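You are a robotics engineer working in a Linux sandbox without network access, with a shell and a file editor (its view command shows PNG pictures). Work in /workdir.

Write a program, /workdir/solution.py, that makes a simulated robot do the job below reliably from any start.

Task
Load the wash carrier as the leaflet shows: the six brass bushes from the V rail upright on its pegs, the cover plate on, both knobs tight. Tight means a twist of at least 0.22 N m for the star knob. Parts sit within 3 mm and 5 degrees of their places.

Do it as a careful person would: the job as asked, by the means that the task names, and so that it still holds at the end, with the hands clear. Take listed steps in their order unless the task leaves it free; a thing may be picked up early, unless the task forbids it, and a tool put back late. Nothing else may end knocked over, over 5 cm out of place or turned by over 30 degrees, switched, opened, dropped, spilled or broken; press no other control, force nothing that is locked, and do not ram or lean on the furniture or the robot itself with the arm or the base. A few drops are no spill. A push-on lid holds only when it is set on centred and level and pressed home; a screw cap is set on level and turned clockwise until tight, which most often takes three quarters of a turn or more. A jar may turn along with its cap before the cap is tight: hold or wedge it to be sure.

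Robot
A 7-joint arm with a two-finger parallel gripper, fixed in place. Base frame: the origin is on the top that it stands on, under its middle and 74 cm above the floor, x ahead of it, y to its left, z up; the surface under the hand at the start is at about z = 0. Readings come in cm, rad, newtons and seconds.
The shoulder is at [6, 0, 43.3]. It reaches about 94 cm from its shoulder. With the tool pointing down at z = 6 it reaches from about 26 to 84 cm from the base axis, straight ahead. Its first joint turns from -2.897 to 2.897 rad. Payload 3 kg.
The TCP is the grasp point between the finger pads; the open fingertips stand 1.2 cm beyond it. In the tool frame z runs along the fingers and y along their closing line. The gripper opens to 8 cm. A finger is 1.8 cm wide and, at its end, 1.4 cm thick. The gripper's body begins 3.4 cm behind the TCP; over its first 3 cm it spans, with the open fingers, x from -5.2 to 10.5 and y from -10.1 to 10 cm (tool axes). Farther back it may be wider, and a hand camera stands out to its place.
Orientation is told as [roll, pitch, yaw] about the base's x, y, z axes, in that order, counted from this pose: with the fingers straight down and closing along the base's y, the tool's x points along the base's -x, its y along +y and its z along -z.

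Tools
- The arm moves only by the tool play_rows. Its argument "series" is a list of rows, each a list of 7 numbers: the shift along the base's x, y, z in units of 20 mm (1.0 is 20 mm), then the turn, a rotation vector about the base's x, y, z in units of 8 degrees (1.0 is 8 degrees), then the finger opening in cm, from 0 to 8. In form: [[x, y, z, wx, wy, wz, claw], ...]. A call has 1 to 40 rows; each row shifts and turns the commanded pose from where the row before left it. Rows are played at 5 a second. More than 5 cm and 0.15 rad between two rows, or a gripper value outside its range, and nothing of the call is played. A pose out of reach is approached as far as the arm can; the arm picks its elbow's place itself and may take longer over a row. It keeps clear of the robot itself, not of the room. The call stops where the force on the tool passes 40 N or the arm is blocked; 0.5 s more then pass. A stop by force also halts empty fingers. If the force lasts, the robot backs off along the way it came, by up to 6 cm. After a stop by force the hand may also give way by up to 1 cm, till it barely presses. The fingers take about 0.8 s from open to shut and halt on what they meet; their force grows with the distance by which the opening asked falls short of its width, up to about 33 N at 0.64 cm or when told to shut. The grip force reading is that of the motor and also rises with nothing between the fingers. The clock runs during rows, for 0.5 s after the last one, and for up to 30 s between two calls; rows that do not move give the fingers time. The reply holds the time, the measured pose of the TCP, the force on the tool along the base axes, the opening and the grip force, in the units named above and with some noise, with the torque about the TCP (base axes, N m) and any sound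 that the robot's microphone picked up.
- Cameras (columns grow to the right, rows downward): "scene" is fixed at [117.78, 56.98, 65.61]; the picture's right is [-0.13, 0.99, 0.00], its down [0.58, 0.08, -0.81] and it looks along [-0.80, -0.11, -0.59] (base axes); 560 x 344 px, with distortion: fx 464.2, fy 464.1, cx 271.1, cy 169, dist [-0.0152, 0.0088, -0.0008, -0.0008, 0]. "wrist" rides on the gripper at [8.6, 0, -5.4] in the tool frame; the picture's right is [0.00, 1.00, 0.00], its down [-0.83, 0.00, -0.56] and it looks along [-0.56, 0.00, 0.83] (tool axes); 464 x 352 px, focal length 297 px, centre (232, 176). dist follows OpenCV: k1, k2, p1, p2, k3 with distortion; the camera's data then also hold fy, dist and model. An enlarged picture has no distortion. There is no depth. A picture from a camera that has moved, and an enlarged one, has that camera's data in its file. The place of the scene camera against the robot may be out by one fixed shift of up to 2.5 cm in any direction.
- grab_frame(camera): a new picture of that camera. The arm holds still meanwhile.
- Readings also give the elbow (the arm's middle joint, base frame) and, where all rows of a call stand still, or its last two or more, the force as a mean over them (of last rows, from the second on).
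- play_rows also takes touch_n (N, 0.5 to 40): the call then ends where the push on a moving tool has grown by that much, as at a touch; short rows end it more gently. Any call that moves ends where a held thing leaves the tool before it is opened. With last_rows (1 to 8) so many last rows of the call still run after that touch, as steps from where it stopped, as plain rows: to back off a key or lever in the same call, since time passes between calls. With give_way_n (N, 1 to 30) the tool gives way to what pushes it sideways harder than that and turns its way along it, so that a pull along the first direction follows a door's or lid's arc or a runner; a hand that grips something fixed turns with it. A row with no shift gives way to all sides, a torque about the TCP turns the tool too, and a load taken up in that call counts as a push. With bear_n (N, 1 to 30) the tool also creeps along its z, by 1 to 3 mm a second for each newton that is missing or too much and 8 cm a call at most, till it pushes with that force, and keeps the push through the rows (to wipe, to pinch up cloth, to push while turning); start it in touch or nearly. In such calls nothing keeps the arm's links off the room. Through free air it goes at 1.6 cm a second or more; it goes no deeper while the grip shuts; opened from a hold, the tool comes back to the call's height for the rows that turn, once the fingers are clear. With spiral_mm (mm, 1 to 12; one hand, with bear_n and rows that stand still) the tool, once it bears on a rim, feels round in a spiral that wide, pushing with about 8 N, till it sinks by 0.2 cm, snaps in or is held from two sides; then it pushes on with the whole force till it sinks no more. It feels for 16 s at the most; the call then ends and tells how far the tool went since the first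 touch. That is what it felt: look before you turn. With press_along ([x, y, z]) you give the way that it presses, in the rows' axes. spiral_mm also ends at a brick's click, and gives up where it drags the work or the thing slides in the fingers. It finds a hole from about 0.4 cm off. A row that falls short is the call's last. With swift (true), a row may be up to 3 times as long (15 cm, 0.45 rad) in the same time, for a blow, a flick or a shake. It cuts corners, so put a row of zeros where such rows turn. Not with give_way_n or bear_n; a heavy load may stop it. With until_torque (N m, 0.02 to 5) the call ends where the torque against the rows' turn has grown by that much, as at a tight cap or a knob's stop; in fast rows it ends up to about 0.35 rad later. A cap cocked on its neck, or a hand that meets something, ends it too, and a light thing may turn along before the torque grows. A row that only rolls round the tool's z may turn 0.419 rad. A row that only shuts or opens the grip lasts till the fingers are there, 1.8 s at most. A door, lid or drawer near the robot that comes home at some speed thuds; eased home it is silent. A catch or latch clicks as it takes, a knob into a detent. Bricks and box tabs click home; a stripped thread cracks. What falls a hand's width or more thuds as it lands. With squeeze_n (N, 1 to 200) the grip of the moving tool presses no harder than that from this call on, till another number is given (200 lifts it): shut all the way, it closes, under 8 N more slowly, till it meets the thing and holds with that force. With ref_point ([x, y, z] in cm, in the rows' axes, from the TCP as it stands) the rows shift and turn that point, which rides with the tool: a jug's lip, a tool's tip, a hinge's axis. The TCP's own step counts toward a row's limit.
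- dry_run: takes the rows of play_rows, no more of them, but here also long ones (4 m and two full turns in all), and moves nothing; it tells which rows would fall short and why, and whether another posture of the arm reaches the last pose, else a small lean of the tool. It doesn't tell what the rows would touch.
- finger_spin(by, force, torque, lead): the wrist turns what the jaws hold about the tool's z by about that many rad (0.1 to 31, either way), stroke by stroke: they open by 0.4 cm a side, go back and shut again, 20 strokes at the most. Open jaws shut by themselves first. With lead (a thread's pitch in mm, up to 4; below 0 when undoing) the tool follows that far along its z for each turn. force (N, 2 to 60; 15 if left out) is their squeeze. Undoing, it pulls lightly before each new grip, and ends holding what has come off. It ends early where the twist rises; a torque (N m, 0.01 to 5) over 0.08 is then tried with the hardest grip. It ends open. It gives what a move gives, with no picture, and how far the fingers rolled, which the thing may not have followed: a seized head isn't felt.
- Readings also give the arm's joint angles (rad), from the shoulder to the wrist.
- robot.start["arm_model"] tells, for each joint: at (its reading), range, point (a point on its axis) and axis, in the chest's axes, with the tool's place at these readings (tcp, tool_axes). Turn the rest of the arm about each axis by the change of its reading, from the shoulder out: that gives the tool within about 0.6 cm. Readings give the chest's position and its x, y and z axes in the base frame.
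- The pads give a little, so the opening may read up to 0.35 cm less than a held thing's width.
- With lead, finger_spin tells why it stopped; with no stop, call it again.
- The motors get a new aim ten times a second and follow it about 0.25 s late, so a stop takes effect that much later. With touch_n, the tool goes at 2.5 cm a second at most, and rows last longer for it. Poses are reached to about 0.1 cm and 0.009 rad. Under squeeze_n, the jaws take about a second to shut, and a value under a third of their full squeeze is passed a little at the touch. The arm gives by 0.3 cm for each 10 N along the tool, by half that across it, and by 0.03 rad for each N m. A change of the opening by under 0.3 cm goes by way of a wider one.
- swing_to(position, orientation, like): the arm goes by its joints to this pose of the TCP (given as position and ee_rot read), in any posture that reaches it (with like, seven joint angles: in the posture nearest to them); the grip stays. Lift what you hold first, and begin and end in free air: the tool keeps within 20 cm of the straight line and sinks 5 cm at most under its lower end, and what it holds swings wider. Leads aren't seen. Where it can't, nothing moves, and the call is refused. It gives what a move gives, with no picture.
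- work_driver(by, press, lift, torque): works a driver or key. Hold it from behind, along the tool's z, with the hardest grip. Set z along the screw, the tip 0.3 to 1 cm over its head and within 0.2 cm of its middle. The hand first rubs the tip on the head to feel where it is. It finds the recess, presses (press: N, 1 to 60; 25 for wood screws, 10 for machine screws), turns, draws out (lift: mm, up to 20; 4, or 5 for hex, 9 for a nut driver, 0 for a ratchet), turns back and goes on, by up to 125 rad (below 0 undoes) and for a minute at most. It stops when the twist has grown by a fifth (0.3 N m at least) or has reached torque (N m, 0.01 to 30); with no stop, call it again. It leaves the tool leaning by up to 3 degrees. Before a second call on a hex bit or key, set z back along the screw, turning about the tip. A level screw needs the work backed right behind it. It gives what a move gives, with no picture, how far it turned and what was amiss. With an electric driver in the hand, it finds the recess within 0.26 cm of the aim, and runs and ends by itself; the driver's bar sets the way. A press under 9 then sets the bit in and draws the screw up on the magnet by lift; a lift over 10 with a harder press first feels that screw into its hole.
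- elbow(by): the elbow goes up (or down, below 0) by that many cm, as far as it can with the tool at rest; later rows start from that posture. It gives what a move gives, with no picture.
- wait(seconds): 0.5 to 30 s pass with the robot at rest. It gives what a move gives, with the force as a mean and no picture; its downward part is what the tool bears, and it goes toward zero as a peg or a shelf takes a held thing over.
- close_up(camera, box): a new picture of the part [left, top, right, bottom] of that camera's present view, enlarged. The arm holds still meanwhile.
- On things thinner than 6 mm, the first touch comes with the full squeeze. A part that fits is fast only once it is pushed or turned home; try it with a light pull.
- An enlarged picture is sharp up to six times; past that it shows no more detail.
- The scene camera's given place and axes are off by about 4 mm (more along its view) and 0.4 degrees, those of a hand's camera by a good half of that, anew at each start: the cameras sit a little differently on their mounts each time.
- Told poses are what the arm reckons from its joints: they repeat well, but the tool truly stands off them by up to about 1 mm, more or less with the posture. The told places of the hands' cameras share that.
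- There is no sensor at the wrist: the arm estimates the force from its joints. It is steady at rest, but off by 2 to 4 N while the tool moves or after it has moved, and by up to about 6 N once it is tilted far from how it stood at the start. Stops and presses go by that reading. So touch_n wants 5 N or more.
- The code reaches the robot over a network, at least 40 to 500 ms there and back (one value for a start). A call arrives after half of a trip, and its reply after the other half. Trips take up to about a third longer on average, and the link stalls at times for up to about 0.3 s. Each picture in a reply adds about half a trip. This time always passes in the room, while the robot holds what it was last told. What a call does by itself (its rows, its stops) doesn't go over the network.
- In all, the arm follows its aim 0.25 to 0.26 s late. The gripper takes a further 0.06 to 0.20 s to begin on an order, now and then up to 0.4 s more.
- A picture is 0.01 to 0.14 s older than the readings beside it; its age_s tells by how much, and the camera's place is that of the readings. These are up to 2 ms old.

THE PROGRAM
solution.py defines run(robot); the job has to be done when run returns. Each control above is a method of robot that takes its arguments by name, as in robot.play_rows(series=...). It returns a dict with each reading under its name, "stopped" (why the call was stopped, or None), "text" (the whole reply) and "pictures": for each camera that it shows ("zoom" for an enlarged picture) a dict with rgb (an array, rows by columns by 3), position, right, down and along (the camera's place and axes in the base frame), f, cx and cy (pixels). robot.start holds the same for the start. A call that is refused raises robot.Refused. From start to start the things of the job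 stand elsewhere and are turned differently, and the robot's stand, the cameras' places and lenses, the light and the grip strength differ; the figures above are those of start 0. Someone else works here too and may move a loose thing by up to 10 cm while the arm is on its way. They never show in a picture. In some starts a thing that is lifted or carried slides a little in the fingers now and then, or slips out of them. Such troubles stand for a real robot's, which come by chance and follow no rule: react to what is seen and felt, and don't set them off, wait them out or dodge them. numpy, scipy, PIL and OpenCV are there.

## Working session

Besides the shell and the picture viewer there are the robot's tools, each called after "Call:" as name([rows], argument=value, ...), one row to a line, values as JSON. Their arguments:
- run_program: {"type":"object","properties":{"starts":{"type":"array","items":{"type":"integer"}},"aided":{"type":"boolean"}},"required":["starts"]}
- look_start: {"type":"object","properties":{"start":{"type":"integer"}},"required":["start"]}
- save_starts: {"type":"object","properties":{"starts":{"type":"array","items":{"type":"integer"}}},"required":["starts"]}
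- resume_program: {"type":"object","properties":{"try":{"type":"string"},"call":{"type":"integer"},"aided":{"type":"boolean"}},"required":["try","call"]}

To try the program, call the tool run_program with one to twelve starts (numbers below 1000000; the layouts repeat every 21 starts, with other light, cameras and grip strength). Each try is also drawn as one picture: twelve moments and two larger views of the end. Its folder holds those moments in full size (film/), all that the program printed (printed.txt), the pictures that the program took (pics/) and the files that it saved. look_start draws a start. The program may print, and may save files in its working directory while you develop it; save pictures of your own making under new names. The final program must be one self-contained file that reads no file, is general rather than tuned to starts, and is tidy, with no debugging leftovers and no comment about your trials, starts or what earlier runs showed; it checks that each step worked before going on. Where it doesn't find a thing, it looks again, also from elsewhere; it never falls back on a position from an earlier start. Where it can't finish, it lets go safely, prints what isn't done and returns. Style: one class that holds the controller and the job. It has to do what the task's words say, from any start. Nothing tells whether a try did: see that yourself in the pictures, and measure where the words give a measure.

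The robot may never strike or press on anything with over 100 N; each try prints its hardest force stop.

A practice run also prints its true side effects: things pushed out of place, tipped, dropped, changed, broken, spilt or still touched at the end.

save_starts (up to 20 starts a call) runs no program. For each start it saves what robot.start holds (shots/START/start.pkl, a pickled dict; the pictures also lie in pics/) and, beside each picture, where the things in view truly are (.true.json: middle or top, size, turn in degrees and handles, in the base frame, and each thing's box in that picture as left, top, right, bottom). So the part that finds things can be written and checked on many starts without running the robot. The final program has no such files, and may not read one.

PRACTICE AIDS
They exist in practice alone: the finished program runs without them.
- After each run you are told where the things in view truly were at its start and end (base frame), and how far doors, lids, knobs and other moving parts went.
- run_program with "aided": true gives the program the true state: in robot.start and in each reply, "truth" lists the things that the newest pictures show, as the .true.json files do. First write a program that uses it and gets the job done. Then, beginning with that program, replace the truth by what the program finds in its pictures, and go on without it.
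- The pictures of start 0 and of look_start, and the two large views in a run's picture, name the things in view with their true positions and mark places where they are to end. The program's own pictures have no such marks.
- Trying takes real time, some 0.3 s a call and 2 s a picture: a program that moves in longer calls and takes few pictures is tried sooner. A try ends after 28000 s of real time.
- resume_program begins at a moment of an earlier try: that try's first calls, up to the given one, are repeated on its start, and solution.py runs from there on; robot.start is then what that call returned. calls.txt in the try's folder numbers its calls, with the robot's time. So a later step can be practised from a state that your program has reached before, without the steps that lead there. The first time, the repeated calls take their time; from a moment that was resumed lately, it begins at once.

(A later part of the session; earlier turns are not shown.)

```bash
cd /workdir && ls && wc -l src/* && cat dev_main.py && cat src/42_knob.py
```

```text
build.sh
dev.sh
dev_main.py
ed.py
fake.py
kin.py
lay.py
lg.py
log.txt
meas.py
mont.py
off.py
old
pics
resume.txt
runs
scn.py
shots
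solution.py
src
start0
tmp
   254 src/00_head.py
   359 src/10_arm.py
   313 src/20_vision.py
   269 src/30_find.py
   203 src/40_job.py
   145 src/41_cover.py
   208 src/42_knob.py
    62 src/49_work.py
     4 src/90_run.py
   117 src/dev_tail.py
  1934 total
def pretend(m, fake):
    m.knobs[0] = fake
    m.recognise_knob = lambda v, g, r: (g[0], 1.0); m.measure_held = lambda: None
    sd = m.set_down; m.set_down = lambda g, c: min(sd(g, c), 0)
    try:
        m.pick_knob(); m.stand(m.knob_spots())
    finally:
        del m.recognise_knob, m.measure_held, m.set_down
def about_middle(k, R):
    c = place(k, STAR_MIDDLE); return resting('knob', pose(c) @ pose(rotation=R) @ pose(-c) @ k)
def look(m):
    m.locate_knob(); k = m.knobs[0]
    print('  seen tilt %.0f' % (tilt_of(k) / DEG), place(k, (0, 0, 1.1)), *m.true('knob', k[:3, 3]))
def right(m):
    for _ in range(5):
        look(m)
        if tilt_of(m.knobs[0]) < 20 * DEG: return
        m.pick_knob(); m.stand(m.knob_spots())
for _ in range(3):
    m.survey()
    m.knobs.sort(key=lambda k: -np.linalg.norm(k[:2, 3]))
    try:
        look(m); m.pick_knob(); m.stand(m.knob_spots()); look(m); break
    except RuntimeError as e:
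        print('  setback', e); m.let_go()
for case in ('45', '90', '180'):
    print('case', case, '%.0fs' % m.reply['time'])
    try:
        k = m.knobs[0]; ax = np.cross(UP, unit((k[:3, 3] - m.shoulder) * (1, 1, 0)))
        pretend(m, about_middle(k, turn(turn(UP, 1.0) @ ax, (47 if case == '45' else 88) * DEG)))
        if case == '180':
            look(m); k = m.knobs[0]
            pretend(m, about_middle(k, turn(UP, np.pi)))
        right(m)
    except RuntimeError as e:
        print('  setback', e); m.let_go(); m.survey(); m.knobs.sort(key=lambda k: -np.linalg.norm(k[:2, 3])); right(m)

    # ------------------------------------------------------------------ the knobs

    def put_knob_on(self, stud):
        """Puts the next knob on a stud; one that has fallen over is first stood upright on the table."""
        self.need(self.knobs, 'a knob is missing')
        for other, place_of_stud in enumerate(STUDS):
            if np.linalg.norm(place(inverse(self.carrier), self.knobs[0][:3, 3]) - (*place_of_stud, KNOB_START)) < 1.3:
                self.knobs.pop(0)
                return self.note_knob_on(other)
        for _ in range(5):
            self.locate_knob()
            upright = tilt_of(self.knobs[0]) < 20 * DEG
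            self.pick_knob()
            if upright:
                return self.start_knob(stud)
            self.stand(self.knob_spots())
        raise RuntimeError('a knob does not come to stand upright')

    def knob_spots(self):
        """Free spots for a knob, best out of the cover's way."""
        inward = unit((self.shoulder - self.cover[:3, 3]) * (1, 1, 0))
        cover_way = [block(shifted(self.cover, inward * way), (*np.negative(COVER_HALF), 0), (*COVER_HALF, 1))
                     for way in (0, 8)]
        return [(spot, cost + 0.5 * max(0, 7 - distance_to(cover_way, np.array([[*spot, 0]]))[0]))
                for spot, cost in self.free_spots(KNOB_RADIUS + 1.5)]

    def park_knobs(self):
        """Moves each knob that the loaded carrier would hem in to a free spot."""
        self.parking_tries[len(self.filled)] -= 1
        loaded = copy.copy(self)
        loaded.filled, loaded.knobs_on = range(len(PEGS)), range(len(STUDS))
        loaded.bushes, loaded.cover = [], shifted(self.carrier, UP * COVER_SEAT)
        for _ in range(len(self.knobs)):
            loaded.knobs = self.knobs
            later = min([plan['cost'] for plan in loaded.knob_plans(0.7)], default=99)
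            if later > 5.0 and min([plan['cost'] for plan in self.knob_plans(0.3)], default=99) < later - 0.5:
                self.locate_knob()
                self.pick_knob()
                self.stand(self.knob_spots())
            self.knobs.append(self.knobs.pop(0))
        self.parking_tries[len(self.filled)] = 0

    def recognise_knob(self, view, guesses, reach):
        """Finds a knob that rests about as in one of the guesses; gives its pose and how well it fits, up to 1."""
        shifts, parts = spread(pose(), span(reach, 0.15), span(reach, 0.15)), self.knob_parts()
        knob, score = max((self.best_of([view], parts, shifts @ guess, 0.15, 25.0) for guess in guesses),
                          key=lambda found: found[1])
        floor, tipping = place(knob, SURFACE['knob'])[:, 2].min(), 0.08 * (abs(knob[2, 2]) < 0.9)
        knob, share = self.fit([view], parts, knob, (0.2, 0.2, 0.1, tipping, tipping, 0.2), (0.2, 0.12, 0.08),
                               self.solids(('table', 'knob')))
        sight = place(knob, STAR_MIDDLE) - self.eye(view)[:3, 3]
        return shifted(knob, sight / sight[2] * (resting('knob', knob, floor) - knob)[2, 3]), (score + share) / 2

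    def locate_knob(self):
        """Finds from close by, if need be from a second place, where and on which side the next knob rests."""
        middle = place(self.knobs[0], STAR_MIDDLE)
        floor = (COVER_SEAT + COVER_THICKNESS) * (middle[2] > COVER_SEAT)
        rests = [[resting('knob', flat(*middle[:2], heading * DEG) @ pose(rotation=turn((0, 1, 0), tilt * DEG))
                          @ flat(0, 0, spin * DEG, -STAR_MIDDLE[2]), floor)
                  for heading in (range(0, 360, 15) if tilt % 180 else range(0, 30, 10)) for spin in (0, 30)]
                 for tilt in (0, 45, 90, 180)]
        for distance in (24, 34):
            if self.look_from(middle, distance, slants=np.array([0, 15, 30, 42]) * DEG):
                view = self.close_up(middle, 4.5)
                knob, quality = max((self.recognise_knob(view, guesses, 2.0) for guesses in rests),
                                    key=lambda found: found[1] + 0.08 * (found[0][2, 2] < -0.9))
                if quality > 0.72:
                    self.knobs[0] = knob
                    return
        self.false_knobs.append(self.knobs.pop(0)[:3, 3])
        raise RuntimeError('what looked like a knob is none, or has been moved')

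    def knob_plans(self, least=0.15):
        """Ways to grip the next knob with the fingertips just above what it rests on.

        An upright knob is best gripped upright and across its flats, any other with a lean that helps to right it.
        """
        knob, tilt = self.knobs[0], tilt_of(self.knobs[0])
        foot = np.r_[place(knob, STAR_MIDDLE)[:2], place(knob, SURFACE['knob'])[:, 2].min()]
        if abs(knob[2, 2]) > 0.9:
            headings = yaw_of(knob) + np.arange(36) * 10 * DEG
        else:
            headings = np.arctan2(knob[1, 2], knob[0, 2]) + np.array([0, 8, -8, 180, 188, 172]) * DEG
        grasps = []
        for heading, lean, aside in itertools.product(headings, LEANS, (0, 0.5, -0.5)):
            height = 0.3 + 1.2 * np.cos(lean) + 0.9 * abs(np.sin(lean))
            grasp = flat(*foot[:2], heading, foot[2]) @ tool_pose((aside, 0, height), 0, lean)
            needed = np.arctan2(*(knob[:3, 2] @ grasp[:3, :3] * (1, 0, -1))[::2])
            if tilt < 20 * DEG:
                cost = 1.7 * abs(lean) + 0.5 * (lean != 0) + 1.5 * abs(wrap(heading - yaw_of(knob), np.pi / 3))
            else:
                cost = 12 * abs(needed - np.clip(needed, -29 * DEG, MOST_LEAN['knob'])) + abs(knob[:3, 2] @ grasp[:3, 1])
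            grasps.append((grasp, cost + 3 * abs(aside)))
        room = self.room([grasp for grasp, _ in grasps], self.hand_body[::3], self.solids(('knob',)))
        grasps = sorted((one for one, gap in zip(grasps, room) if gap > least), key=lambda one: one[1])
        options = []
        for grasp, cost in grasps[:250]:
            back = -grasp[:3, 2]
            for first, second in ((back * 3 + UP * 1.5, UP), (UP * 4.5, UP), (back * 4.5, back), (back * (5, 5, 2), UP)):
                near = shifted(grasp, first)
                options.append({'cost': cost, 'poses': [shifted(near, second * 9), near, grasp]})
        return self.plans(options, OPENING['knob'], ('knob', 'table'), least=least)

    def pick_knob(self):
        """Lifts the next knob."""
        self.open_to(OPENING['knob'])
        plan = self.go(self.knob_plans(), 12)
        self.need(plan, 'the next knob is out of reach')
        above, near, grasp = plan['poses']
        self.need(self.move(near, speed=6.0, touch_n=20), 'the way down to the knob was not free')
        knob, quality = self.recognise_knob(self.close_up(place(self.knobs[0], STAR_MIDDLE), 3.4), self.knobs[:1], 1.0)
        if quality > 0.6:
            grasp = shifted(grasp, (knob - self.knobs[0])[:3, 3] * (1, 1, 0))
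            self.move(grasp, speed=2.5, touch_n=TOUCH)
            if apart(self.tool, grasp)[0] < 0.5:
                self.take('knob', knob[:3, 3], knob[:3, 2])
                self.knobs.pop(0)
        self.move(near, above, speed=6.0)
        self.need(self.holding, 'the knob could not be gripped')

    def start_knob(self, stud):
        """Sets the knob in the hand on a stud, down to the start of the thread, lets go and checks that it stays."""
        starts = [self.carrier @ flat(*STUDS[stud], heading, KNOB_START) for heading in np.arange(16) * np.pi / 8]
        options = [{'cost': 0, 'start': start,
                    'poses': [shifted(start, UP * rise) @ inverse(self.held) for rise in (5, 0)]} for start in starts]
        plan = self.go(self.plans(options, OPENING['knob'], ('plate',)))
        self.need(plan, 'the stud is out of reach')
        for search_mm in (3, 5, 7):
            self.measure_held()
            if self.lower(plan['start'] @ inverse(self.held), 1.6, 0.45, 1.2) > 0.35:
                self.press_home(10, search_mm)
            if abs((self.tool @ self.held)[2, 3] - KNOB_START) < 0.35:
                self.release(OPENING['knob'])
                self.move(shifted(self.tool, UP * 5))
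                return self.note_knob_on(stud)
            self.move(shifted(self.tool, UP * 5))
        raise RuntimeError('the knob does not go onto its stud')

    def look_at_knob(self, axes, shifts):
        """Takes the open hand over a stud; gives the axis that suited it and the pose of the knob on the stud.

        An axis is a level pose on the carrier, which also sets the hand's heading. The knob is sought by these shifts.
        """
        stroke = [tool_pose((0, 0, KNOB_SEAT + GRIP_HEIGHT['knob'] + rise), heading)
                  for rise, heading in ((5.5, 0), (0, 0), (0, -1.5))]
        options = [{'cost': 0, 'axis': axis, 'poses': list(self.carrier @ axis @ stroke)} for axis in axes]
        self.open_to(OPENING['knob'])
        plan = self.go(self.plans(options, self.opening, ('studs',)))
        self.need(plan, 'the stud is out of reach')
        knob = shifted(self.carrier @ plan['axis'], UP * KNOB_START)
        view = self.close_up(place(knob, UP * (KNOB_HEIGHT - 0.4)), 3.0)
        parts, doubt = self.knob_parts(), [0.5 * np.ptp(values) for values in shifts] + [0, 0, 0.2]
        knob, _ = self.best_of([view], parts, spread(knob, *shifts, [0], [0], np.arange(-6, 6) * 5 * DEG), 0.1, 30)
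        knob, share = self.fit([view], parts, knob, doubt, (0.15, 0.08))
        self.need(share > 0.6, 'the knob does not show on its stud')
        return plan['axis'], knob

    def note_knob_on(self, stud):
        """Checks that a knob has come onto a stud, and notes the stud's axis by it: later looks then give its height."""
        axes = [flat(*STUDS[stud], heading) for heading in np.arange(16) * np.pi / 8]
        axis, knob = self.look_at_knob(axes, (span(0.48, 0.06), span(0.48, 0.06), [0]))
        self.stud_axes[stud] = flat(*place(inverse(self.carrier), knob[:3, 3])[:2], yaw_of(axis))
        self.knobs_on.append(stud)

    def knob_on(self, stud):
        """The pose of the knob on a stud."""
        return self.look_at_knob([self.stud_axes[stud]], ([0], span(0.3, 0.06), span(0.72, 0.06) - 0.4))[1]

    def spin(self, knob, angle, force):
        """Lowers the hand round a knob on its stud, turns it clockwise and lifts the hand."""
        self.need(self.lower(tool_pose(place(knob, UP * GRIP_HEIGHT['knob']), self.heading(self.tool)), 3.5) < 0.4,
                  'the fingers met something beside the knob')
        self.note(self.robot.finger_spin(by=float(angle), force=force, torque=TWIST, lead=THREAD_PITCH * 10))
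        self.grip(OPENING['knob'])
        self.move(shifted(self.tool, UP * 4))

    def run_down(self, stud):
        """Spins a knob down to just above the cover: tightened on its own it would tip the cover over the bushes."""
        for _ in range(7):
            knob = self.knob_on(stud)
            way = knob[2, 3] - KNOB_SEAT - 0.13
            if way < 0.06:
                return
            self.spin(knob, min(2 * np.pi * way / THREAD_PITCH, 16), 15)
        raise RuntimeError('the knob does not take its thread')

    def tighten(self, stud):
        """Turns a knob with the hardest grip till it gives no more.

        Each try asks for an odd number of half points of the star, so that a knob that follows looks turned.
        """
        knob = self.knob_on(stud)
        for _ in range(8):
            self.spin(knob, 9 * np.pi / 6, 60)
            before, knob = knob, self.knob_on(stud)
            if abs(wrap(yaw_of(knob) - yaw_of(before), np.pi / 3)) < 6 * DEG and knob[2, 3] < KNOB_SEAT + 0.15:
                return
        raise RuntimeError('the knob does not get tight')

    def tighten_knobs(self):
        """Runs both knobs down, tightens them in turn, tries each once more, and checks the cover."""
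        for stud in self.knobs_on:
            self.run_down(stud)
        for stud in self.knobs_on[::-1] * 2:
            self.tighten(stud)
        self.check_cover()
        self.tight = True
```

```bash
cd /workdir && cat src/00_head.py src/10_arm.py
```

```text
"""Loads the wash carrier: six bushes upright on its pegs, the cover plate on, both star knobs tight.

Lengths are in cm and angles in rad. A pose is a 4 x 4 matrix in the robot's base frame.
"""
import collections
import contextlib
import copy
import functools
import itertools

import cv2
import numpy as np
from scipy import ndimage
from scipy.optimize import least_squares
from scipy.spatial.transform import Rotation

UP = np.array([0.0, 0.0, 1.0])
TOOL_DOWN = np.diag([-1.0, 1.0, -1.0])
DEG = np.pi / 180

BUSH_RADIUS, BUSH_BORE, BUSH_LENGTH, BUSH_PITCH, BUSH_CHAMFER = 2.72, 2.02, 6.7, 7.6, 0.13
RAIL_AXIS_HEIGHT, RAIL_HALF_LENGTH, WALL_DISTANCE = 5.95, 24.2, 36.0
CARRIER_HALF, CARRIER_TOP = (15.5, 8.0), 1.4
PEGS = np.array([[x, y] for y in (4.3, -4.3) for x in (-8.6, 0.0, 8.6)])
PEG_TOP, PEG_RADIUS = 3.6, 2.0
STUDS = np.array([[-13.8, 0.0], [13.8, 0.0]])
STUD_TOP, STUD_RADIUS, THREAD_PITCH = 10.3, 0.4, 0.125
COVER_HALF, COVER_THICKNESS, COVER_HOLE = (15.54, 7.335), 0.74, 1.46
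COVER_SEAT = CARRIER_TOP + BUSH_LENGTH
KNOB_SEAT, KNOB_START = COVER_SEAT + 0.65, STUD_TOP - 0.78
HANDLE_HALF, HANDLE_MIDDLE, HANDLE_TOP = (4.8, 0.8), 3.7, 4.4
KNOB_RADIUS, KNOB_HOLE, KNOB_HEIGHT, KNOB_PROFILE = 1.9, 0.41, 2.2, (1.9, 1.68, 1.42, 1.68)
HUB_RADIUS, HUB_LENGTH, STAR_MIDDLE = 0.92, 0.8, np.array([0.0, 0.0, 1.5])
LEAFLET_HALF_WIDTH, LEAFLET_LENGTH, LEAFLET_LEAN = 21.0, 30.6, 30 * DEG

TOUCH, TWIST, LONGEST_STRETCH = 13.0, 0.35, 71.2
WIDTH = {'bush': 5.35, 'cover': 1.6, 'knob': 3.5}
OPENING = {'bush': 7.5, 'cover': 4.5, 'knob': 5.6, 'holes': 7.2}
LEANS = np.array([0, 8, -8, 16, -16, 23, -23, 30, -30, -36, -42, -47]) * DEG
MOST_LEAN = {'bush': 66 * DEG, 'knob': 46 * DEG}
GRIP_HEIGHT = {'bush': BUSH_LENGTH - 1.3, 'cover': HANDLE_MIDDLE, 'knob': 2.1}
BODY = {'bush': (BUSH_RADIUS, -BUSH_LENGTH / 2, BUSH_LENGTH / 2), 'knob': (KNOB_RADIUS, 0.0, KNOB_HEIGHT)}

MAT_COLOUR = np.array([83.0, 110.0, 92.0], np.float32)
CELL = 0.5
CHART = np.stack(np.meshgrid(np.arange(-50, 125, CELL), np.arange(-115, 115, CELL), 0.0, indexing='ij'), -1)[:, :, 0]


def turn(axis, angle):
    """The rotation matrix for an angle about an axis."""
    return Rotation.from_rotvec(unit(axis) * angle).as_matrix()


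def unit(vector):
    vector = np.asarray(vector, float)
    return vector / np.linalg.norm(vector, axis=-1, keepdims=True)


def pose(position=(0, 0, 0), rotation=np.eye(3)):
    result = np.eye(4)
    result[:3, :3], result[:3, 3] = rotation, position
    return result


def flat(x, y, yaw, z=0.0):
    """The pose of something that stands level."""
    return pose((x, y, z), turn(UP, yaw))


def tool_pose(position, heading, lean=0.0, roll=0.0):
    """A tool pose: fingers leaning toward `heading`, the camera behind them, rolled about that direction."""
    return pose(position, turn(UP, heading) @ turn((1, 0, 0), roll) @ turn((0, 1, 0), -lean) @ TOOL_DOWN)


def level(frame, z=0.0):
    """The level pose at a frame's place and heading."""
    return flat(*frame[:2, 3], yaw_of(frame), z)


def lying(x, y, yaw, z):
    """The pose of a bush whose axis, its z, lies level along a heading."""
    return flat(x, y, yaw, z) @ pose(rotation=np.array([[0.0, 0, 1], [1, 0, 0], [0, 1, 0]]))


def shifted(frame, by):
    return pose(frame[:3, 3] + by, frame[:3, :3])


def place(frame, points):
    """Points given in a frame, in the axes that the frame is given in."""
    return np.asarray(points, float) @ frame[:3, :3].T + frame[:3, 3]


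def inverse(frame):
    return pose(-frame[:3, :3].T @ frame[:3, 3], frame[:3, :3].T)


def yaw_of(frame):
    return np.arctan2(frame[1, 0], frame[0, 0])


def wrap(angle, period=2 * np.pi):
    return (angle + period / 2) % period - period / 2


def tilt_of(frame):
    return np.arccos(np.clip(frame[2, 2], -1, 1))


def between(start, end, share):
    """The pose at a share of the straight way between two poses."""
    way = Rotation.from_matrix(end[:3, :3] @ start[:3, :3].T).as_rotvec()
    return pose(start[:3, 3] + share * (end[:3, 3] - start[:3, 3]),
                Rotation.from_rotvec(way * share).as_matrix() @ start[:3, :3])


def apart(start, end):
    """The distance and the angle between two poses."""
    return (np.linalg.norm(end[:3, 3] - start[:3, 3]),
            Rotation.from_matrix(end[:3, :3] @ start[:3, :3].T).magnitude())


def shell(low, high, step=0.7):
    """Points on the surface of a box."""
    axes = [np.linspace(a, b, max(2, int(np.ceil((b - a) / step)) + 1)) for a, b in zip(low, high)]
    grid = np.stack(np.meshgrid(*axes, indexing='ij'), -1).reshape(-1, 3)
    return grid[(np.isclose(grid, low) | np.isclose(grid, high)).any(1)]


def ring(radius, z=0.0, count=24, centre=(0, 0)):
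    angles = np.arange(count) * 2 * np.pi / count
    return np.c_[centre[0] + radius * np.cos(angles), centre[1] + radius * np.sin(angles), np.full(count, z)]


def block(frame, low, high):
    """A box as a solid: its pose, its half sizes and the radius that rounds its outline."""
    low, high = np.array(low, float), np.array(high, float)
    return frame @ pose((low + high) / 2), (high - low) / 2, 0.0


def post(frame, centre, radius, bottom, top):
    """A cylinder along a frame's z as a solid."""
    return frame @ pose((*centre, (bottom + top) / 2)), np.array([0, 0, (top - bottom) / 2]), radius


def corners_of(solid):
    """Points whose convex hull holds a solid."""
    frame, half, radius = solid
    return place(frame, (shell(-half, half, 999)[:, None] + ring(radius * 1.08, 0, 8)).reshape(-1, 3))


def distance_to(solids, points):
    """The distance of each point from the nearest solid; below zero inside one."""
    nearest = np.full(points.shape[:-1], 99.0, np.float32)
    points = points.astype(np.float32)
    for frame, half, radius in solids:
        frame = frame.astype(np.float32)
        beyond = np.abs((points - frame[:3, 3]) @ frame[:3, :3]) - half.astype(np.float32)
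        x, y, z = beyond[..., 0], beyond[..., 1], beyond[..., 2]
        side = np.hypot(np.maximum(x, 0), np.maximum(y, 0)) + np.minimum(np.maximum(x, y), 0) - np.float32(radius)
        nearest = np.minimum(nearest, np.hypot(np.maximum(side, 0), np.maximum(z, 0))
                             + np.minimum(np.maximum(side, z), 0))
    return nearest


def circle_edge(radius, z, centre=(0, 0), count=32, hole=False):
    """Edge points round a circle; each row holds a point, the edge's direction and the way out of the material."""
    outward = ring(1.0, 0.0, count)
    return np.c_[ring(radius, z, count, centre), np.cross(UP, outward), -outward if hole else outward]


def polygon_edge(corners, z, step, trim):
    """Edge points along a polygon whose corners run anticlockwise."""
    corners = np.c_[corners, np.full(len(corners), z)]
    rows = []
    for a, b in zip(corners, np.roll(corners, -1, 0)):
        along = unit(b - a)
        points = np.linspace(a + trim * along, b - trim * along, max(2, int(np.linalg.norm(b - a) / step)))
        rows.append(np.c_[points, np.tile(np.r_[along, np.cross(along, UP)], (len(points), 1))])
    return np.vstack(rows)


def rectangle(half):
    return np.array([[-1, -1], [1, -1], [1, 1], [-1, 1]]) * half


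def nudge(values):
    """The small motion for a shift and a rotation vector."""
    return pose(values[:3], Rotation.from_rotvec(values[3:6]).as_matrix())


def spread(frame, *steps):
    """Poses about a frame: all combinations of the shifts along and the turns about its axes."""
    steps = steps + ((0.0,),) * (6 - len(steps))
    values = np.stack(np.meshgrid(*steps, indexing='ij'), -1).reshape(-1, 6)
    motions = np.tile(np.eye(4), (len(values), 1, 1))
    motions[:, :3, :3], motions[:, :3, 3] = Rotation.from_rotvec(values[:, 3:]).as_matrix(), values[:, :3]
    return frame @ motions


def span(reach, step):
    """Evenly spaced values from -reach to reach."""
    return np.linspace(-reach, reach, 2 * int(round(reach / step)) + 1)


def ramp(values, low, high):
    return np.clip((values - low) / (high - low), 0, 1)


def whiteness(rgb):
    return np.minimum(rgb[..., 0], rgb[..., 2])


def blueness(rgb):
    return rgb[..., 2] - rgb[..., 0]


def goldness(rgb):
    return 1.5 * rgb[..., 0] - rgb[..., 2]


def shine(rgb):
    return 2 * rgb[..., 0] - rgb[..., 2]


def greenness(rgb):
    return (rgb[..., 1] - (rgb[..., 0] + rgb[..., 2]) / 2) / (rgb[..., 1] + 10)


def colour_classes(rgb):
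    """For each kind of surface, how much each pixel looks like it, from 0 to 1."""
    rgb = cv2.GaussianBlur(rgb, (0, 0), 0.8)
    red, green, blue = np.moveaxis(rgb, 2, 0)
    tint, greenish = (red - blue) / (np.maximum(red, blue) + 10), ramp(greenness(rgb), 0.07, 0.13)
    neutral = ramp(np.abs(tint), 0.24, 0.16)
    return {'mat': greenish * ramp(np.abs(tint + 0.09), 0.25, 0.17) * ramp(green, 45, 65),
            'white': (1 - greenish) * neutral * ramp(whiteness(rgb), 105, 130),
            'dark': (1 - greenish) * neutral * ramp(green, 135, 115),
            'blue': ramp(-tint, 0.28, 0.4) * ramp(blue, 60, 90),
            'brass': ramp(tint, 0.06, 0.16) * ramp(red, 85, 115) * ramp(red - green, -25, -10)
            * ramp(green - blue, 10, 20)}


STAR = ring(1.0) * np.tile(KNOB_PROFILE, 6)[:, None]
SURFACE = {'cover': shell((*np.negative(COVER_HALF), 0), (*COVER_HALF, COVER_THICKNESS), 1.5),
           'bush': np.vstack([ring(BUSH_RADIUS, z, 12) for z in span(BUSH_LENGTH / 2, 1.7)]),
           'knob': np.vstack([ring(HUB_RADIUS, 0.0, 12), ring(1.8, HUB_LENGTH, 12), ring(1.8, KNOB_HEIGHT, 12)])}


def resting(name, frame, floor=0.0):
    """A thing's pose, raised or lowered till its lowest point is at the floor's height."""
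    return shifted(frame, UP * (floor - place(frame, SURFACE[name])[:, 2].min()))


class CarrierLoader:
    """The controller and the job."""

    def __init__(self, robot):
        self.robot = robot
        self.load_arm_model(robot.start)
        self.opening = 8.0
        self.holding, self.held, self.load = None, None, np.zeros((0, 3))
        self.note(robot.start)
        self.gain, self.mount, self.calibrated = np.ones(3, np.float32), np.eye(4), False
        self.view = self.as_view(robot.start['pictures']['wrist'])
        self.camera_on_tool = inverse(self.tool) @ self.view['told']
        self.rail = self.carrier = self.cover = self.leaflet = None
        self.bushes, self.knobs, self.clutter, self.false_knobs = [], [], None, []
        self.mat, self.bench = np.zeros(CHART.shape[:2], bool), np.full(CHART.shape[:2], -99.0)
        self.filled, self.knobs_on, self.stud_axes, self.good_places = [], [], {}, []
        self.parking_tries, self.cover_on, self.tight = {0: 3, len(PEGS): 3}, False, False

    # ------------------------------------------------------------------ the arm's model

    def load_arm_model(self, start):
        model = start['arm_model']
        chest = pose(start['chest position'], np.array(start['chest axes']).T)
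        self.model_angles = np.array(model['at'])
        self.low, self.high = np.array(model['range']).T
        self.joint_points = place(chest, model['point'])
        self.joint_axes = unit(np.array(model['axis']) @ chest[:3, :3].T)
        self.model_tool = chest @ pose(model['tcp'], Rotation.from_matrix(np.array(model['tool_axes']).T).as_matrix())
        self.shoulder = self.joint_points[0]
        self.wrist_on_tool = place(inverse(self.model_tool), self.joint_points[4])
        camera = pose((9.4, 0, -6.8), turn((0, 1, 0), -34 * DEG))
        self.hand_body = np.vstack([
            shell((-1.9, -10.1, -5.0), (1.9, 10.1, -3.4)), shell((-2.8, -10.2, -11.5), (2.8, 10.2, -6.5), 1.5),
            shell((-5.3, -2.2, -8.3), (-2.9, 2.2, -4.4)), place(camera, shell((-1.3,) * 3, (1.3,) * 3)),
            np.linspace((3, 0, -9), (8, 0, -7), 6), shell((-4.3, -9.3, -15.5), (4.3, 0, -11.5), 2.0),
            ring(4.6, -11.4, 16)])

    def chain(self, postures):
        """For each posture: the tool's pose, a point on each joint's axis, and the axes."""
        count = len(postures)
        rotation, offset = np.tile(np.eye(3), (count, 1, 1)), np.zeros((count, 3))
        points, axes = np.empty((count, 7, 3)), np.empty((count, 7, 3))
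        for joint, (point, axis) in enumerate(zip(self.joint_points, self.joint_axes)):
            points[:, joint], axes[:, joint] = rotation @ point + offset, rotation @ axis
            angle = (postures[:, joint] - self.model_angles[joint])[:, None, None]
            cross = np.cross(np.eye(3), axis)
            rotation = rotation @ (np.eye(3) + np.sin(angle) * cross + (1 - np.cos(angle)) * (cross @ cross))
            offset = points[:, joint] - rotation @ point
        moved = np.tile(np.eye(4), (count, 1, 1))
        moved[:, :3, :3], moved[:, :3, 3] = rotation, offset
        return moved @ self.model_tool, points, axes

    def solve(self, targets, seeds, rounds=40, relax=True):
        """Postures for the target poses, each found from its seed, and which of them get there."""
        postures = np.array(seeds, float)
        middle, half = (self.high + self.low) / 2, (self.high - self.low) / 2
        for step in range(rounds + 1):
            tools, points, axes = self.chain(postures)
            error = np.c_[(targets[:, :3, 3] - tools[:, :3, 3]) / 30,
                          Rotation.from_matrix(targets[:, :3, :3] @ tools[:, :3, :3].transpose(0, 2, 1)).as_rotvec()]
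            if step == rounds:
                return postures, np.abs(error).max(1) < 1e-3
            rates = np.concatenate([np.cross(axes, tools[:, None, :3, 3] - points) / 30, axes], 2)
            spread = rates @ np.linalg.inv(rates.transpose(0, 2, 1) @ rates + 2e-3 * np.eye(6))
            change = (spread @ error[..., None])[..., 0]
            if relax and step < rounds - 8:
                wish = -np.sign(postures - middle) * np.maximum(np.abs(postures - middle) - (half - 0.45), 0)
                wish[:, 2] -= 0.15 * postures[:, 2]
                change += wish - (spread @ (rates.transpose(0, 2, 1) @ wish[..., None]))[..., 0]
            change *= np.minimum(1, 0.4 / (np.abs(change).max(1, keepdims=True) + 1e-9))
            postures = np.clip(postures + change, self.low + 0.03, self.high - 0.03)

    def seeds(self, target):
        """Some postures from which to look for a way to reach a pose."""
        offset = target[:3, 3] - self.shoulder
        bearing = np.arctan2(offset[1], offset[0])
        twist = wrap(bearing - np.arctan2(-target[0, 1], target[1, 1]) + 0.8) - 0.8
        reach = np.clip((np.hypot(*offset[:2]) - 30) / 50, 0, 1)
        plain = np.array([bearing, 0.2 + reach, 0, 2.6 - 1.6 * reach, 0, 0.6, twist])
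        found = [self.joints, plain]
        for side in (-1, 1):
            for roll in (1.3, 2.4):
                seed = plain + side * np.array([-0.3, 0, 0.3, 0, roll, 0, 0])
                seed[6] = wrap(twist - side * roll + 0.8) - 0.8
                found.append(seed)
        return np.clip(found, self.low + 0.2, self.high - 0.2)

    # ------------------------------------------------------------------ clearances
< truncated lines 343-360 >
... += self.clutter or []
        if self.rail is not None and 'rail' not in without:
            found += [block(self.rail, (-RAIL_HALF_LENGTH, -4, 0), (RAIL_HALF_LENGTH, 4, 1.0)),
                      block(self.rail, (-RAIL_HALF_LENGTH, -2.35, 0), (RAIL_HALF_LENGTH, 2.35, 4.2))]
            found += [block(self.rail, (end - 0.3, -2, 0), (end + 0.3, 2, 4.55)) for end in (-23.9, 23.9)]
        if self.leaflet is not None:
            board = self.leaflet @ pose(rotation=turn((1, 0, 0), -LEAFLET_LEAN))
            found.append(block(board, (-LEAFLET_HALF_WIDTH, 0, 0), (LEAFLET_HALF_WIDTH, 4, LEAFLET_LENGTH)))
            found.append(block(self.leaflet, (-LEAFLET_HALF_WIDTH, 9, 0), (LEAFLET_HALF_WIDTH, 19.5, 15)))
        if self.carrier is not None and 'carrier' not in without:
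            found.append(block(self.carrier, (*np.negative(CARRIER_HALF), 0), (*CARRIER_HALF, CARRIER_TOP)))
            if 'pegs' not in without:
                found += [post(self.carrier, peg, PEG_RADIUS, 0, PEG_TOP) for peg in PEGS]
        if self.carrier is not None and 'loaded' not in without:
            found += [post(self.carrier, PEGS[peg], BUSH_RADIUS, CARRIER_TOP, COVER_SEAT) for peg in self.filled]
        if self.carrier is not None and 'studs' not in without:
            found += [post(self.carrier, stud, STUD_RADIUS + 0.2, CARRIER_TOP, STUD_TOP) for stud in STUDS]
            found += [post(self.carrier, STUDS[stud], KNOB_RADIUS, COVER_SEAT, STUD_TOP + 1) for stud in self.knobs_on]
        if self.cover is not None and self.holding != 'cover':
            if 'plate' not in without:
                found.append(block(self.cover, (*np.negative(COVER_HALF), 0), (*COVER_HALF, COVER_THICKNESS)))
            if 'handle' not in without:
                found.append(block(self.cover, (*np.negative(HANDLE_HALF), 0), (*HANDLE_HALF, HANDLE_TOP)))
        found += [post(bush, (0, 0), BUSH_RADIUS, -BUSH_LENGTH / 2, BUSH_LENGTH / 2)
                  for bush in self.bushes['bush' in without:]]
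        found += [post(knob, (0, 0), KNOB_RADIUS, 0, KNOB_HEIGHT) for knob in self.knobs['knob' in without:]]
        return found

    @staticmethod
    def fingers(opening):
        half = opening / 2
        one = np.vstack([shell((-0.95, half, -0.6), (0.95, half + 1.45, 1.2), 0.5),
                         shell((-1.0, half + 0.8, -1.6), (1.0, half + 2.0, -0.6)),
                         shell((-1.05, half + 1.2, -3.4), (1.05, half + 2.6, -1.9))])
        return np.vstack([one, one * (1, -1, 1)])

    def room(self, tools, points, solids):
        """For each tool pose, the least distance between points that ride with the tool and the solids."""
        tools = np.asarray(tools)
        reach = np.linalg.norm(points, axis=1).max() + 4
        near = [solid for solid in solids if distance_to([solid], tools[:, :3, 3]).min() < reach]
        return np.concatenate([
            distance_to(near, points @ part[:, :3, :3].transpose(0, 2, 1) + part[:, None, :3, 3]).min(1)
            for part in np.array_split(tools, len(tools) // 50 + 1)])

    def arm_room(self, postures, solids):
        """For each posture, the least distance between the arm's links and the solids or the upper arm."""
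        tools, points, axes = self.chain(postures)
        elbow, wrist, tcp, along = points[:, 3], points[:, 4], tools[:, :3, 3], tools[:, :3, 2]
        balls = np.stack([elbow, (elbow + wrist) / 2, wrist, wrist + 5 * axes[:, 5], wrist - 5 * axes[:, 5],
                          tcp - 15 * along, tcp - 20 * along, tcp - 25 * along], 1)
        radii = np.array([8, 6.5, 6, 5, 5, 4.6, 4.8, 4.8])
        outer = (distance_to(solids, balls) - radii).min(1)
        upper = self.shoulder + np.linspace(0, 0.7, 5)[:, None, None] * (points[:, 2] - self.shoulder)
        inner = np.linalg.norm(balls[None, :, 2:] - upper[:, :, None], axis=3) - radii[2:] - 6.5
        return np.minimum(outer, inner.min((0, 2)))

    def stretch(self, tools):
        """For each tool pose, how far from the shoulder the wrist has to be."""
        along = tools[..., :3, 2]
        way = self.shoulder - tools[..., :3, 3] - self.wrist_on_tool[2] * along
        aside = np.linalg.norm(np.cross(way, along), axis=-1) - np.hypot(*self.wrist_on_tool[:2])
        return np.hypot(aside, (way * along).sum(-1))

    def strain(self, postures):
        """A cost for postures near the joints' ends or full stretch, with the elbow aside or the wrist turned over."""
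        margin = np.minimum(postures - self.low, self.high - postures)
        return (12 * (np.maximum(0.35 - margin, 0) ** 2).sum(1) + 0.4 * postures[:, 2] ** 2
                + 3 * np.maximum(0.9 - postures[:, 3], 0) + 5 * np.maximum(0.25 - postures[:, 5], 0)
                + 1.5 * np.maximum(np.abs(postures[:, 4]) - 1.6, 0))

    # ------------------------------------------------------------------ planning

    def plans(self, options, opening, without=(), load=None, least=0.15, keep=60):
        """The options that the arm can carry out, the best first.

        An option is a dict with its 'cost' and its 'poses': the first is where the arm swings to, the others follow
        in straight lines. Each plan gains 'posture' (at the first pose) and 'room'.
        """
        if not options:
            return []
        solids, all_solids = self.solids(without), self.solids({'bush', 'knob'}.intersection(without))
        ways = np.array([[between(a, b, share) for a, b in zip(option['poses'], option['poses'][1:])
                          for share in (0.0, 0.45, 0.75)] + [option['poses'][-1]] for option in options])
        count, length = ways.shape[:2]
        tips = self.fingers(opening) if load is None else np.vstack([self.fingers(opening), load])
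        tip_room = self.room(ways.reshape(-1, 4, 4), tips, solids).reshape(count, length).min(1)
        body_room = self.room(ways[:, -1], self.hand_body, all_solids)
        good = np.flatnonzero(np.minimum(tip_room, body_room) > least)
        if len(good):
            body_room[good] = self.room(ways[good].reshape(-1, 4, 4), self.hand_body,
                                        all_solids).reshape(-1, length).min(1)
        room = np.minimum(tip_room, body_room)
        costs = (np.array([option['cost'] for option in options]) + 4 * np.maximum(0.8 - tip_room, 0)
                 + 3 * np.maximum(1.2 - body_room, 0))
        order = [index for index in np.argsort(costs) if room[index] > least]
        found = []
        for first in range(0, len(order), keep):
            batch = order[first:first + keep]
            seeds = np.array([self.seeds(ways[index, -1]) for index in batch])
            owner = np.repeat(batch, seeds.shape[1])
            postures, reached = self.solve(ways[owner, -1], seeds.reshape(-1, 7))
            owner, postures = owner[reached], postures[reached]
            strain = np.zeros(len(owner))
            for step in range(length - 1, -1, -1):
                if not len(owner):
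                    break
                postures, reached = self.solve(ways[owner, step], postures, 10, relax=False)
                clear = self.arm_room(postures, all_solids)
                strain = np.maximum(strain, self.strain(postures) + 0.7 * np.maximum(4 - clear, 0))
                reached &= clear > 1.0
                owner, postures, strain = owner[reached], postures[reached], strain[reached]
            total = costs[owner] + strain + 0.25 * np.linalg.norm(postures - self.joints, axis=1)
            for index in set(owner):
                best = np.flatnonzero(owner == index)[total[owner == index].argmin()]
                found.append({**options[index], 'posture': postures[best], 'room': room[index], 'cost': total[best]})
            if found and first + keep < len(order):
                if min(plan['cost'] for plan in found) < costs[order[first + keep]] + 1:
                    break
        return sorted(found, key=lambda plan: plan['cost'])

    def swing_is_clear(self, start, end, solids, points, tight_ends):
        """Whether the arm can go from one posture to another by its joints.

        The ends that are marked as tight may lie nearer to things than the rest of the way.
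        """
        postures = np.linspace(start, end, int(np.abs(end - start).max() / 0.05) + 4)
        tools = self.chain(postures)[0]
        ends = tools[[0, -1], :3, 3]
        distances = np.linalg.norm(tools[:, None, :3, 3] - np.linspace(*ends, 30), axis=2)
        if distances.min(1).max() > 17 or tools[:, 2, 3].min() < ends[:, 2].min() - 4:
            return False
        for room, wanted in ((self.arm_room(postures, solids), 2.0), (self.room(tools, points, solids), 3.0)):
            for index in np.array([0, -1])[list(tight_ends)]:
                wanted = np.minimum(wanted, room[index] - 0.3 + 0.08 * distances[:, index])
            if (room < wanted).any():
                return False
        return True

    def route(self, goal):
        """The postures by way of which the arm gets to a posture, or None."""
        solids = self.solids()
        points = np.vstack([self.hand_body[::3], self.fingers(self.opening)[::3], self.load])
        if self.swing_is_clear(self.joints, goal, solids, points, (True, True)):
            return [goal]
        ends = np.array([self.joints, goal])
        stops = []
        for posture, tool in zip([*ends, ends.mean(0)], self.chain(np.vstack([ends, ends.mean(0)]))[0]):
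            outward = unit((tool[:3, 3] - self.shoulder) * (1, 1, 0))
            radius = np.hypot(*(tool[:3, 3] - self.shoulder)[:2])
            for rise in (0, 6, 13, 22):
                target = shifted(tool, UP * rise + outward * np.clip(50 - radius, -rise, rise))
                stop, reached = self.solve(target[None], posture[None], 20, relax=False)
                if reached[0] and self.arm_room(stop, solids)[0] > 2:
                    stops.append(stop[0])
            bearing = np.arctan2(outward[1], outward[0])
            twist = np.clip(posture[4] + posture[6], self.low[6] + 0.2, self.high[6] - 0.2)
            stops += [np.array([bearing, -0.1, 0, 2.2, *wrist])
                      for wrist in ((0, 1.0, posture[6]), (0, 0.3, twist), posture[4:] * (1, 0.3, 1))]
        nodes = [self.joints, goal, *stops]
        queue, done = [(0.0, [0])], set()
        while queue:
            queue.sort(key=lambda item: item[0] + np.abs(nodes[item[1][-1]] - goal).max())
            cost, way = queue.pop(0)
            last = way[-1]
            if last in done or (last and not self.swing_is_clear(nodes[way[-2]], nodes[last], solids, points,
                                                                 (way[-2] == 0, last == 1))):
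                continue
            if last == 1:
                return [nodes[index] for index in way[1:]]
            done.add(last)
            queue += [(cost + 0.6 + np.abs(nodes[last] - node).max(), way + [index])
                      for index, node in enumerate(nodes) if index not in done]
        return None

    # ------------------------------------------------------------------ moving

    def note(self, reply):
        """Takes over the readings of a reply."""
        self.reply = reply
        self.tool = pose(reply['position'], Rotation.from_euler('xyz', reply['ee_rot']).as_matrix() @ TOOL_DOWN)
        self.joints = np.array(reply['joint angles'])
        self.gap = reply['finger_gap']
        self.force = np.array(reply['wrist_force'])
        self.stopped = reply['stopped']
        if self.holding and self.gap < 0.6 * WIDTH[self.holding]:
            lost, self.holding, self.held, self.load = self.holding, None, None, np.zeros((0, 3))
            raise RuntimeError(f'the {lost} slipped out of the fingers')

    def swing(self, goal):
        """Swings to a posture through free air, by rows where the robot won't swing; tells whether it got there."""
        for stop in self.route(goal) or []:
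            way = self.chain(np.linspace(self.joints, stop, int(np.abs(stop - self.joints).max() / 0.4) + 3))[0]
            angles = Rotation.from_matrix(way[-1, :3, :3] @ TOOL_DOWN).as_euler('xyz')
            try:
                self.note(self.robot.swing_to(position=way[-1, :3, 3].tolist(), orientation=angles.tolist(),
                                              like=stop.tolist()))
            except self.robot.Refused:
                if not self.in_reach(way[1:]):
                    return False
                self.move(*way[1:], speed=15.0)
            self.need(not self.stopped, f'a swing was stopped ({self.stopped})')
        distance, angle = apart(self.tool, self.chain(goal[None])[0][0])
        return distance < 1.0 and angle < 0.05

    def in_reach(self, poses):
        """Whether the robot agrees to go through the poses from where it stands."""
        return 'would fall short' not in self.robot.dry_run(series=self.rows(poses, 25.0, 1.5)[:40])['text']

    def rows(self, poses, speed=10.0, spin=0.55):
        """Rows that lead through poses in straight lines, at a speed in cm/s and a rate of turn in rad/s."""
        rows, last = [], self.tool
        for target in poses:
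            distance, angle = apart(last, target)
            count = int(np.ceil(5 * max(distance / speed, angle / spin, 0.01)))
            shift = (target[:3, 3] - last[:3, 3]) / 2
            twist = Rotation.from_matrix(target[:3, :3] @ last[:3, :3].T).as_rotvec() / (8 * DEG)
            shares = np.r_[0.4, np.ones(count - 1), 0.6] if count > 1 else np.ones(1)
            rows += [[*(shift * share).tolist(), *(twist * share).tolist(), self.opening]
                     for share in shares / shares.sum()]
            last = target
        return rows

    def play(self, rows, **options):
        """Plays rows; tells whether all of them ran."""
        for first in range(0, len(rows), 40):
            self.note(self.robot.play_rows(series=rows[first:first + 40], **options))
            if self.stopped:
                return False
        return True

    def move(self, *poses, speed=10.0, spin=0.55, **options):
        """Moves in straight lines; tells whether the tool got to the last pose."""
        ran = self.play(self.rows(poses, speed, spin), **options)
        distance, angle = apart(self.tool, poses[-1])
        return ran and distance < 0.5 and angle < 0.04

    def grip(self, opening, **options):
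        self.opening = float(opening)
        self.play([[0.0] * 6 + [self.opening]], **options)

    def go(self, plans, tries=6):
        """Swings to the first plan's start from which the robot agrees to do the rest; gives that plan or None."""
        for plan in plans[:tries]:
            if self.swing(plan['posture']) and (len(plan['poses']) == 1 or self.in_reach(plan['poses'][1:])):
                return plan
        return None

    @staticmethod
    def need(condition, setback):
        """Ends the present step with a setback unless the condition holds."""
        if not condition:
            raise RuntimeError(setback)
```

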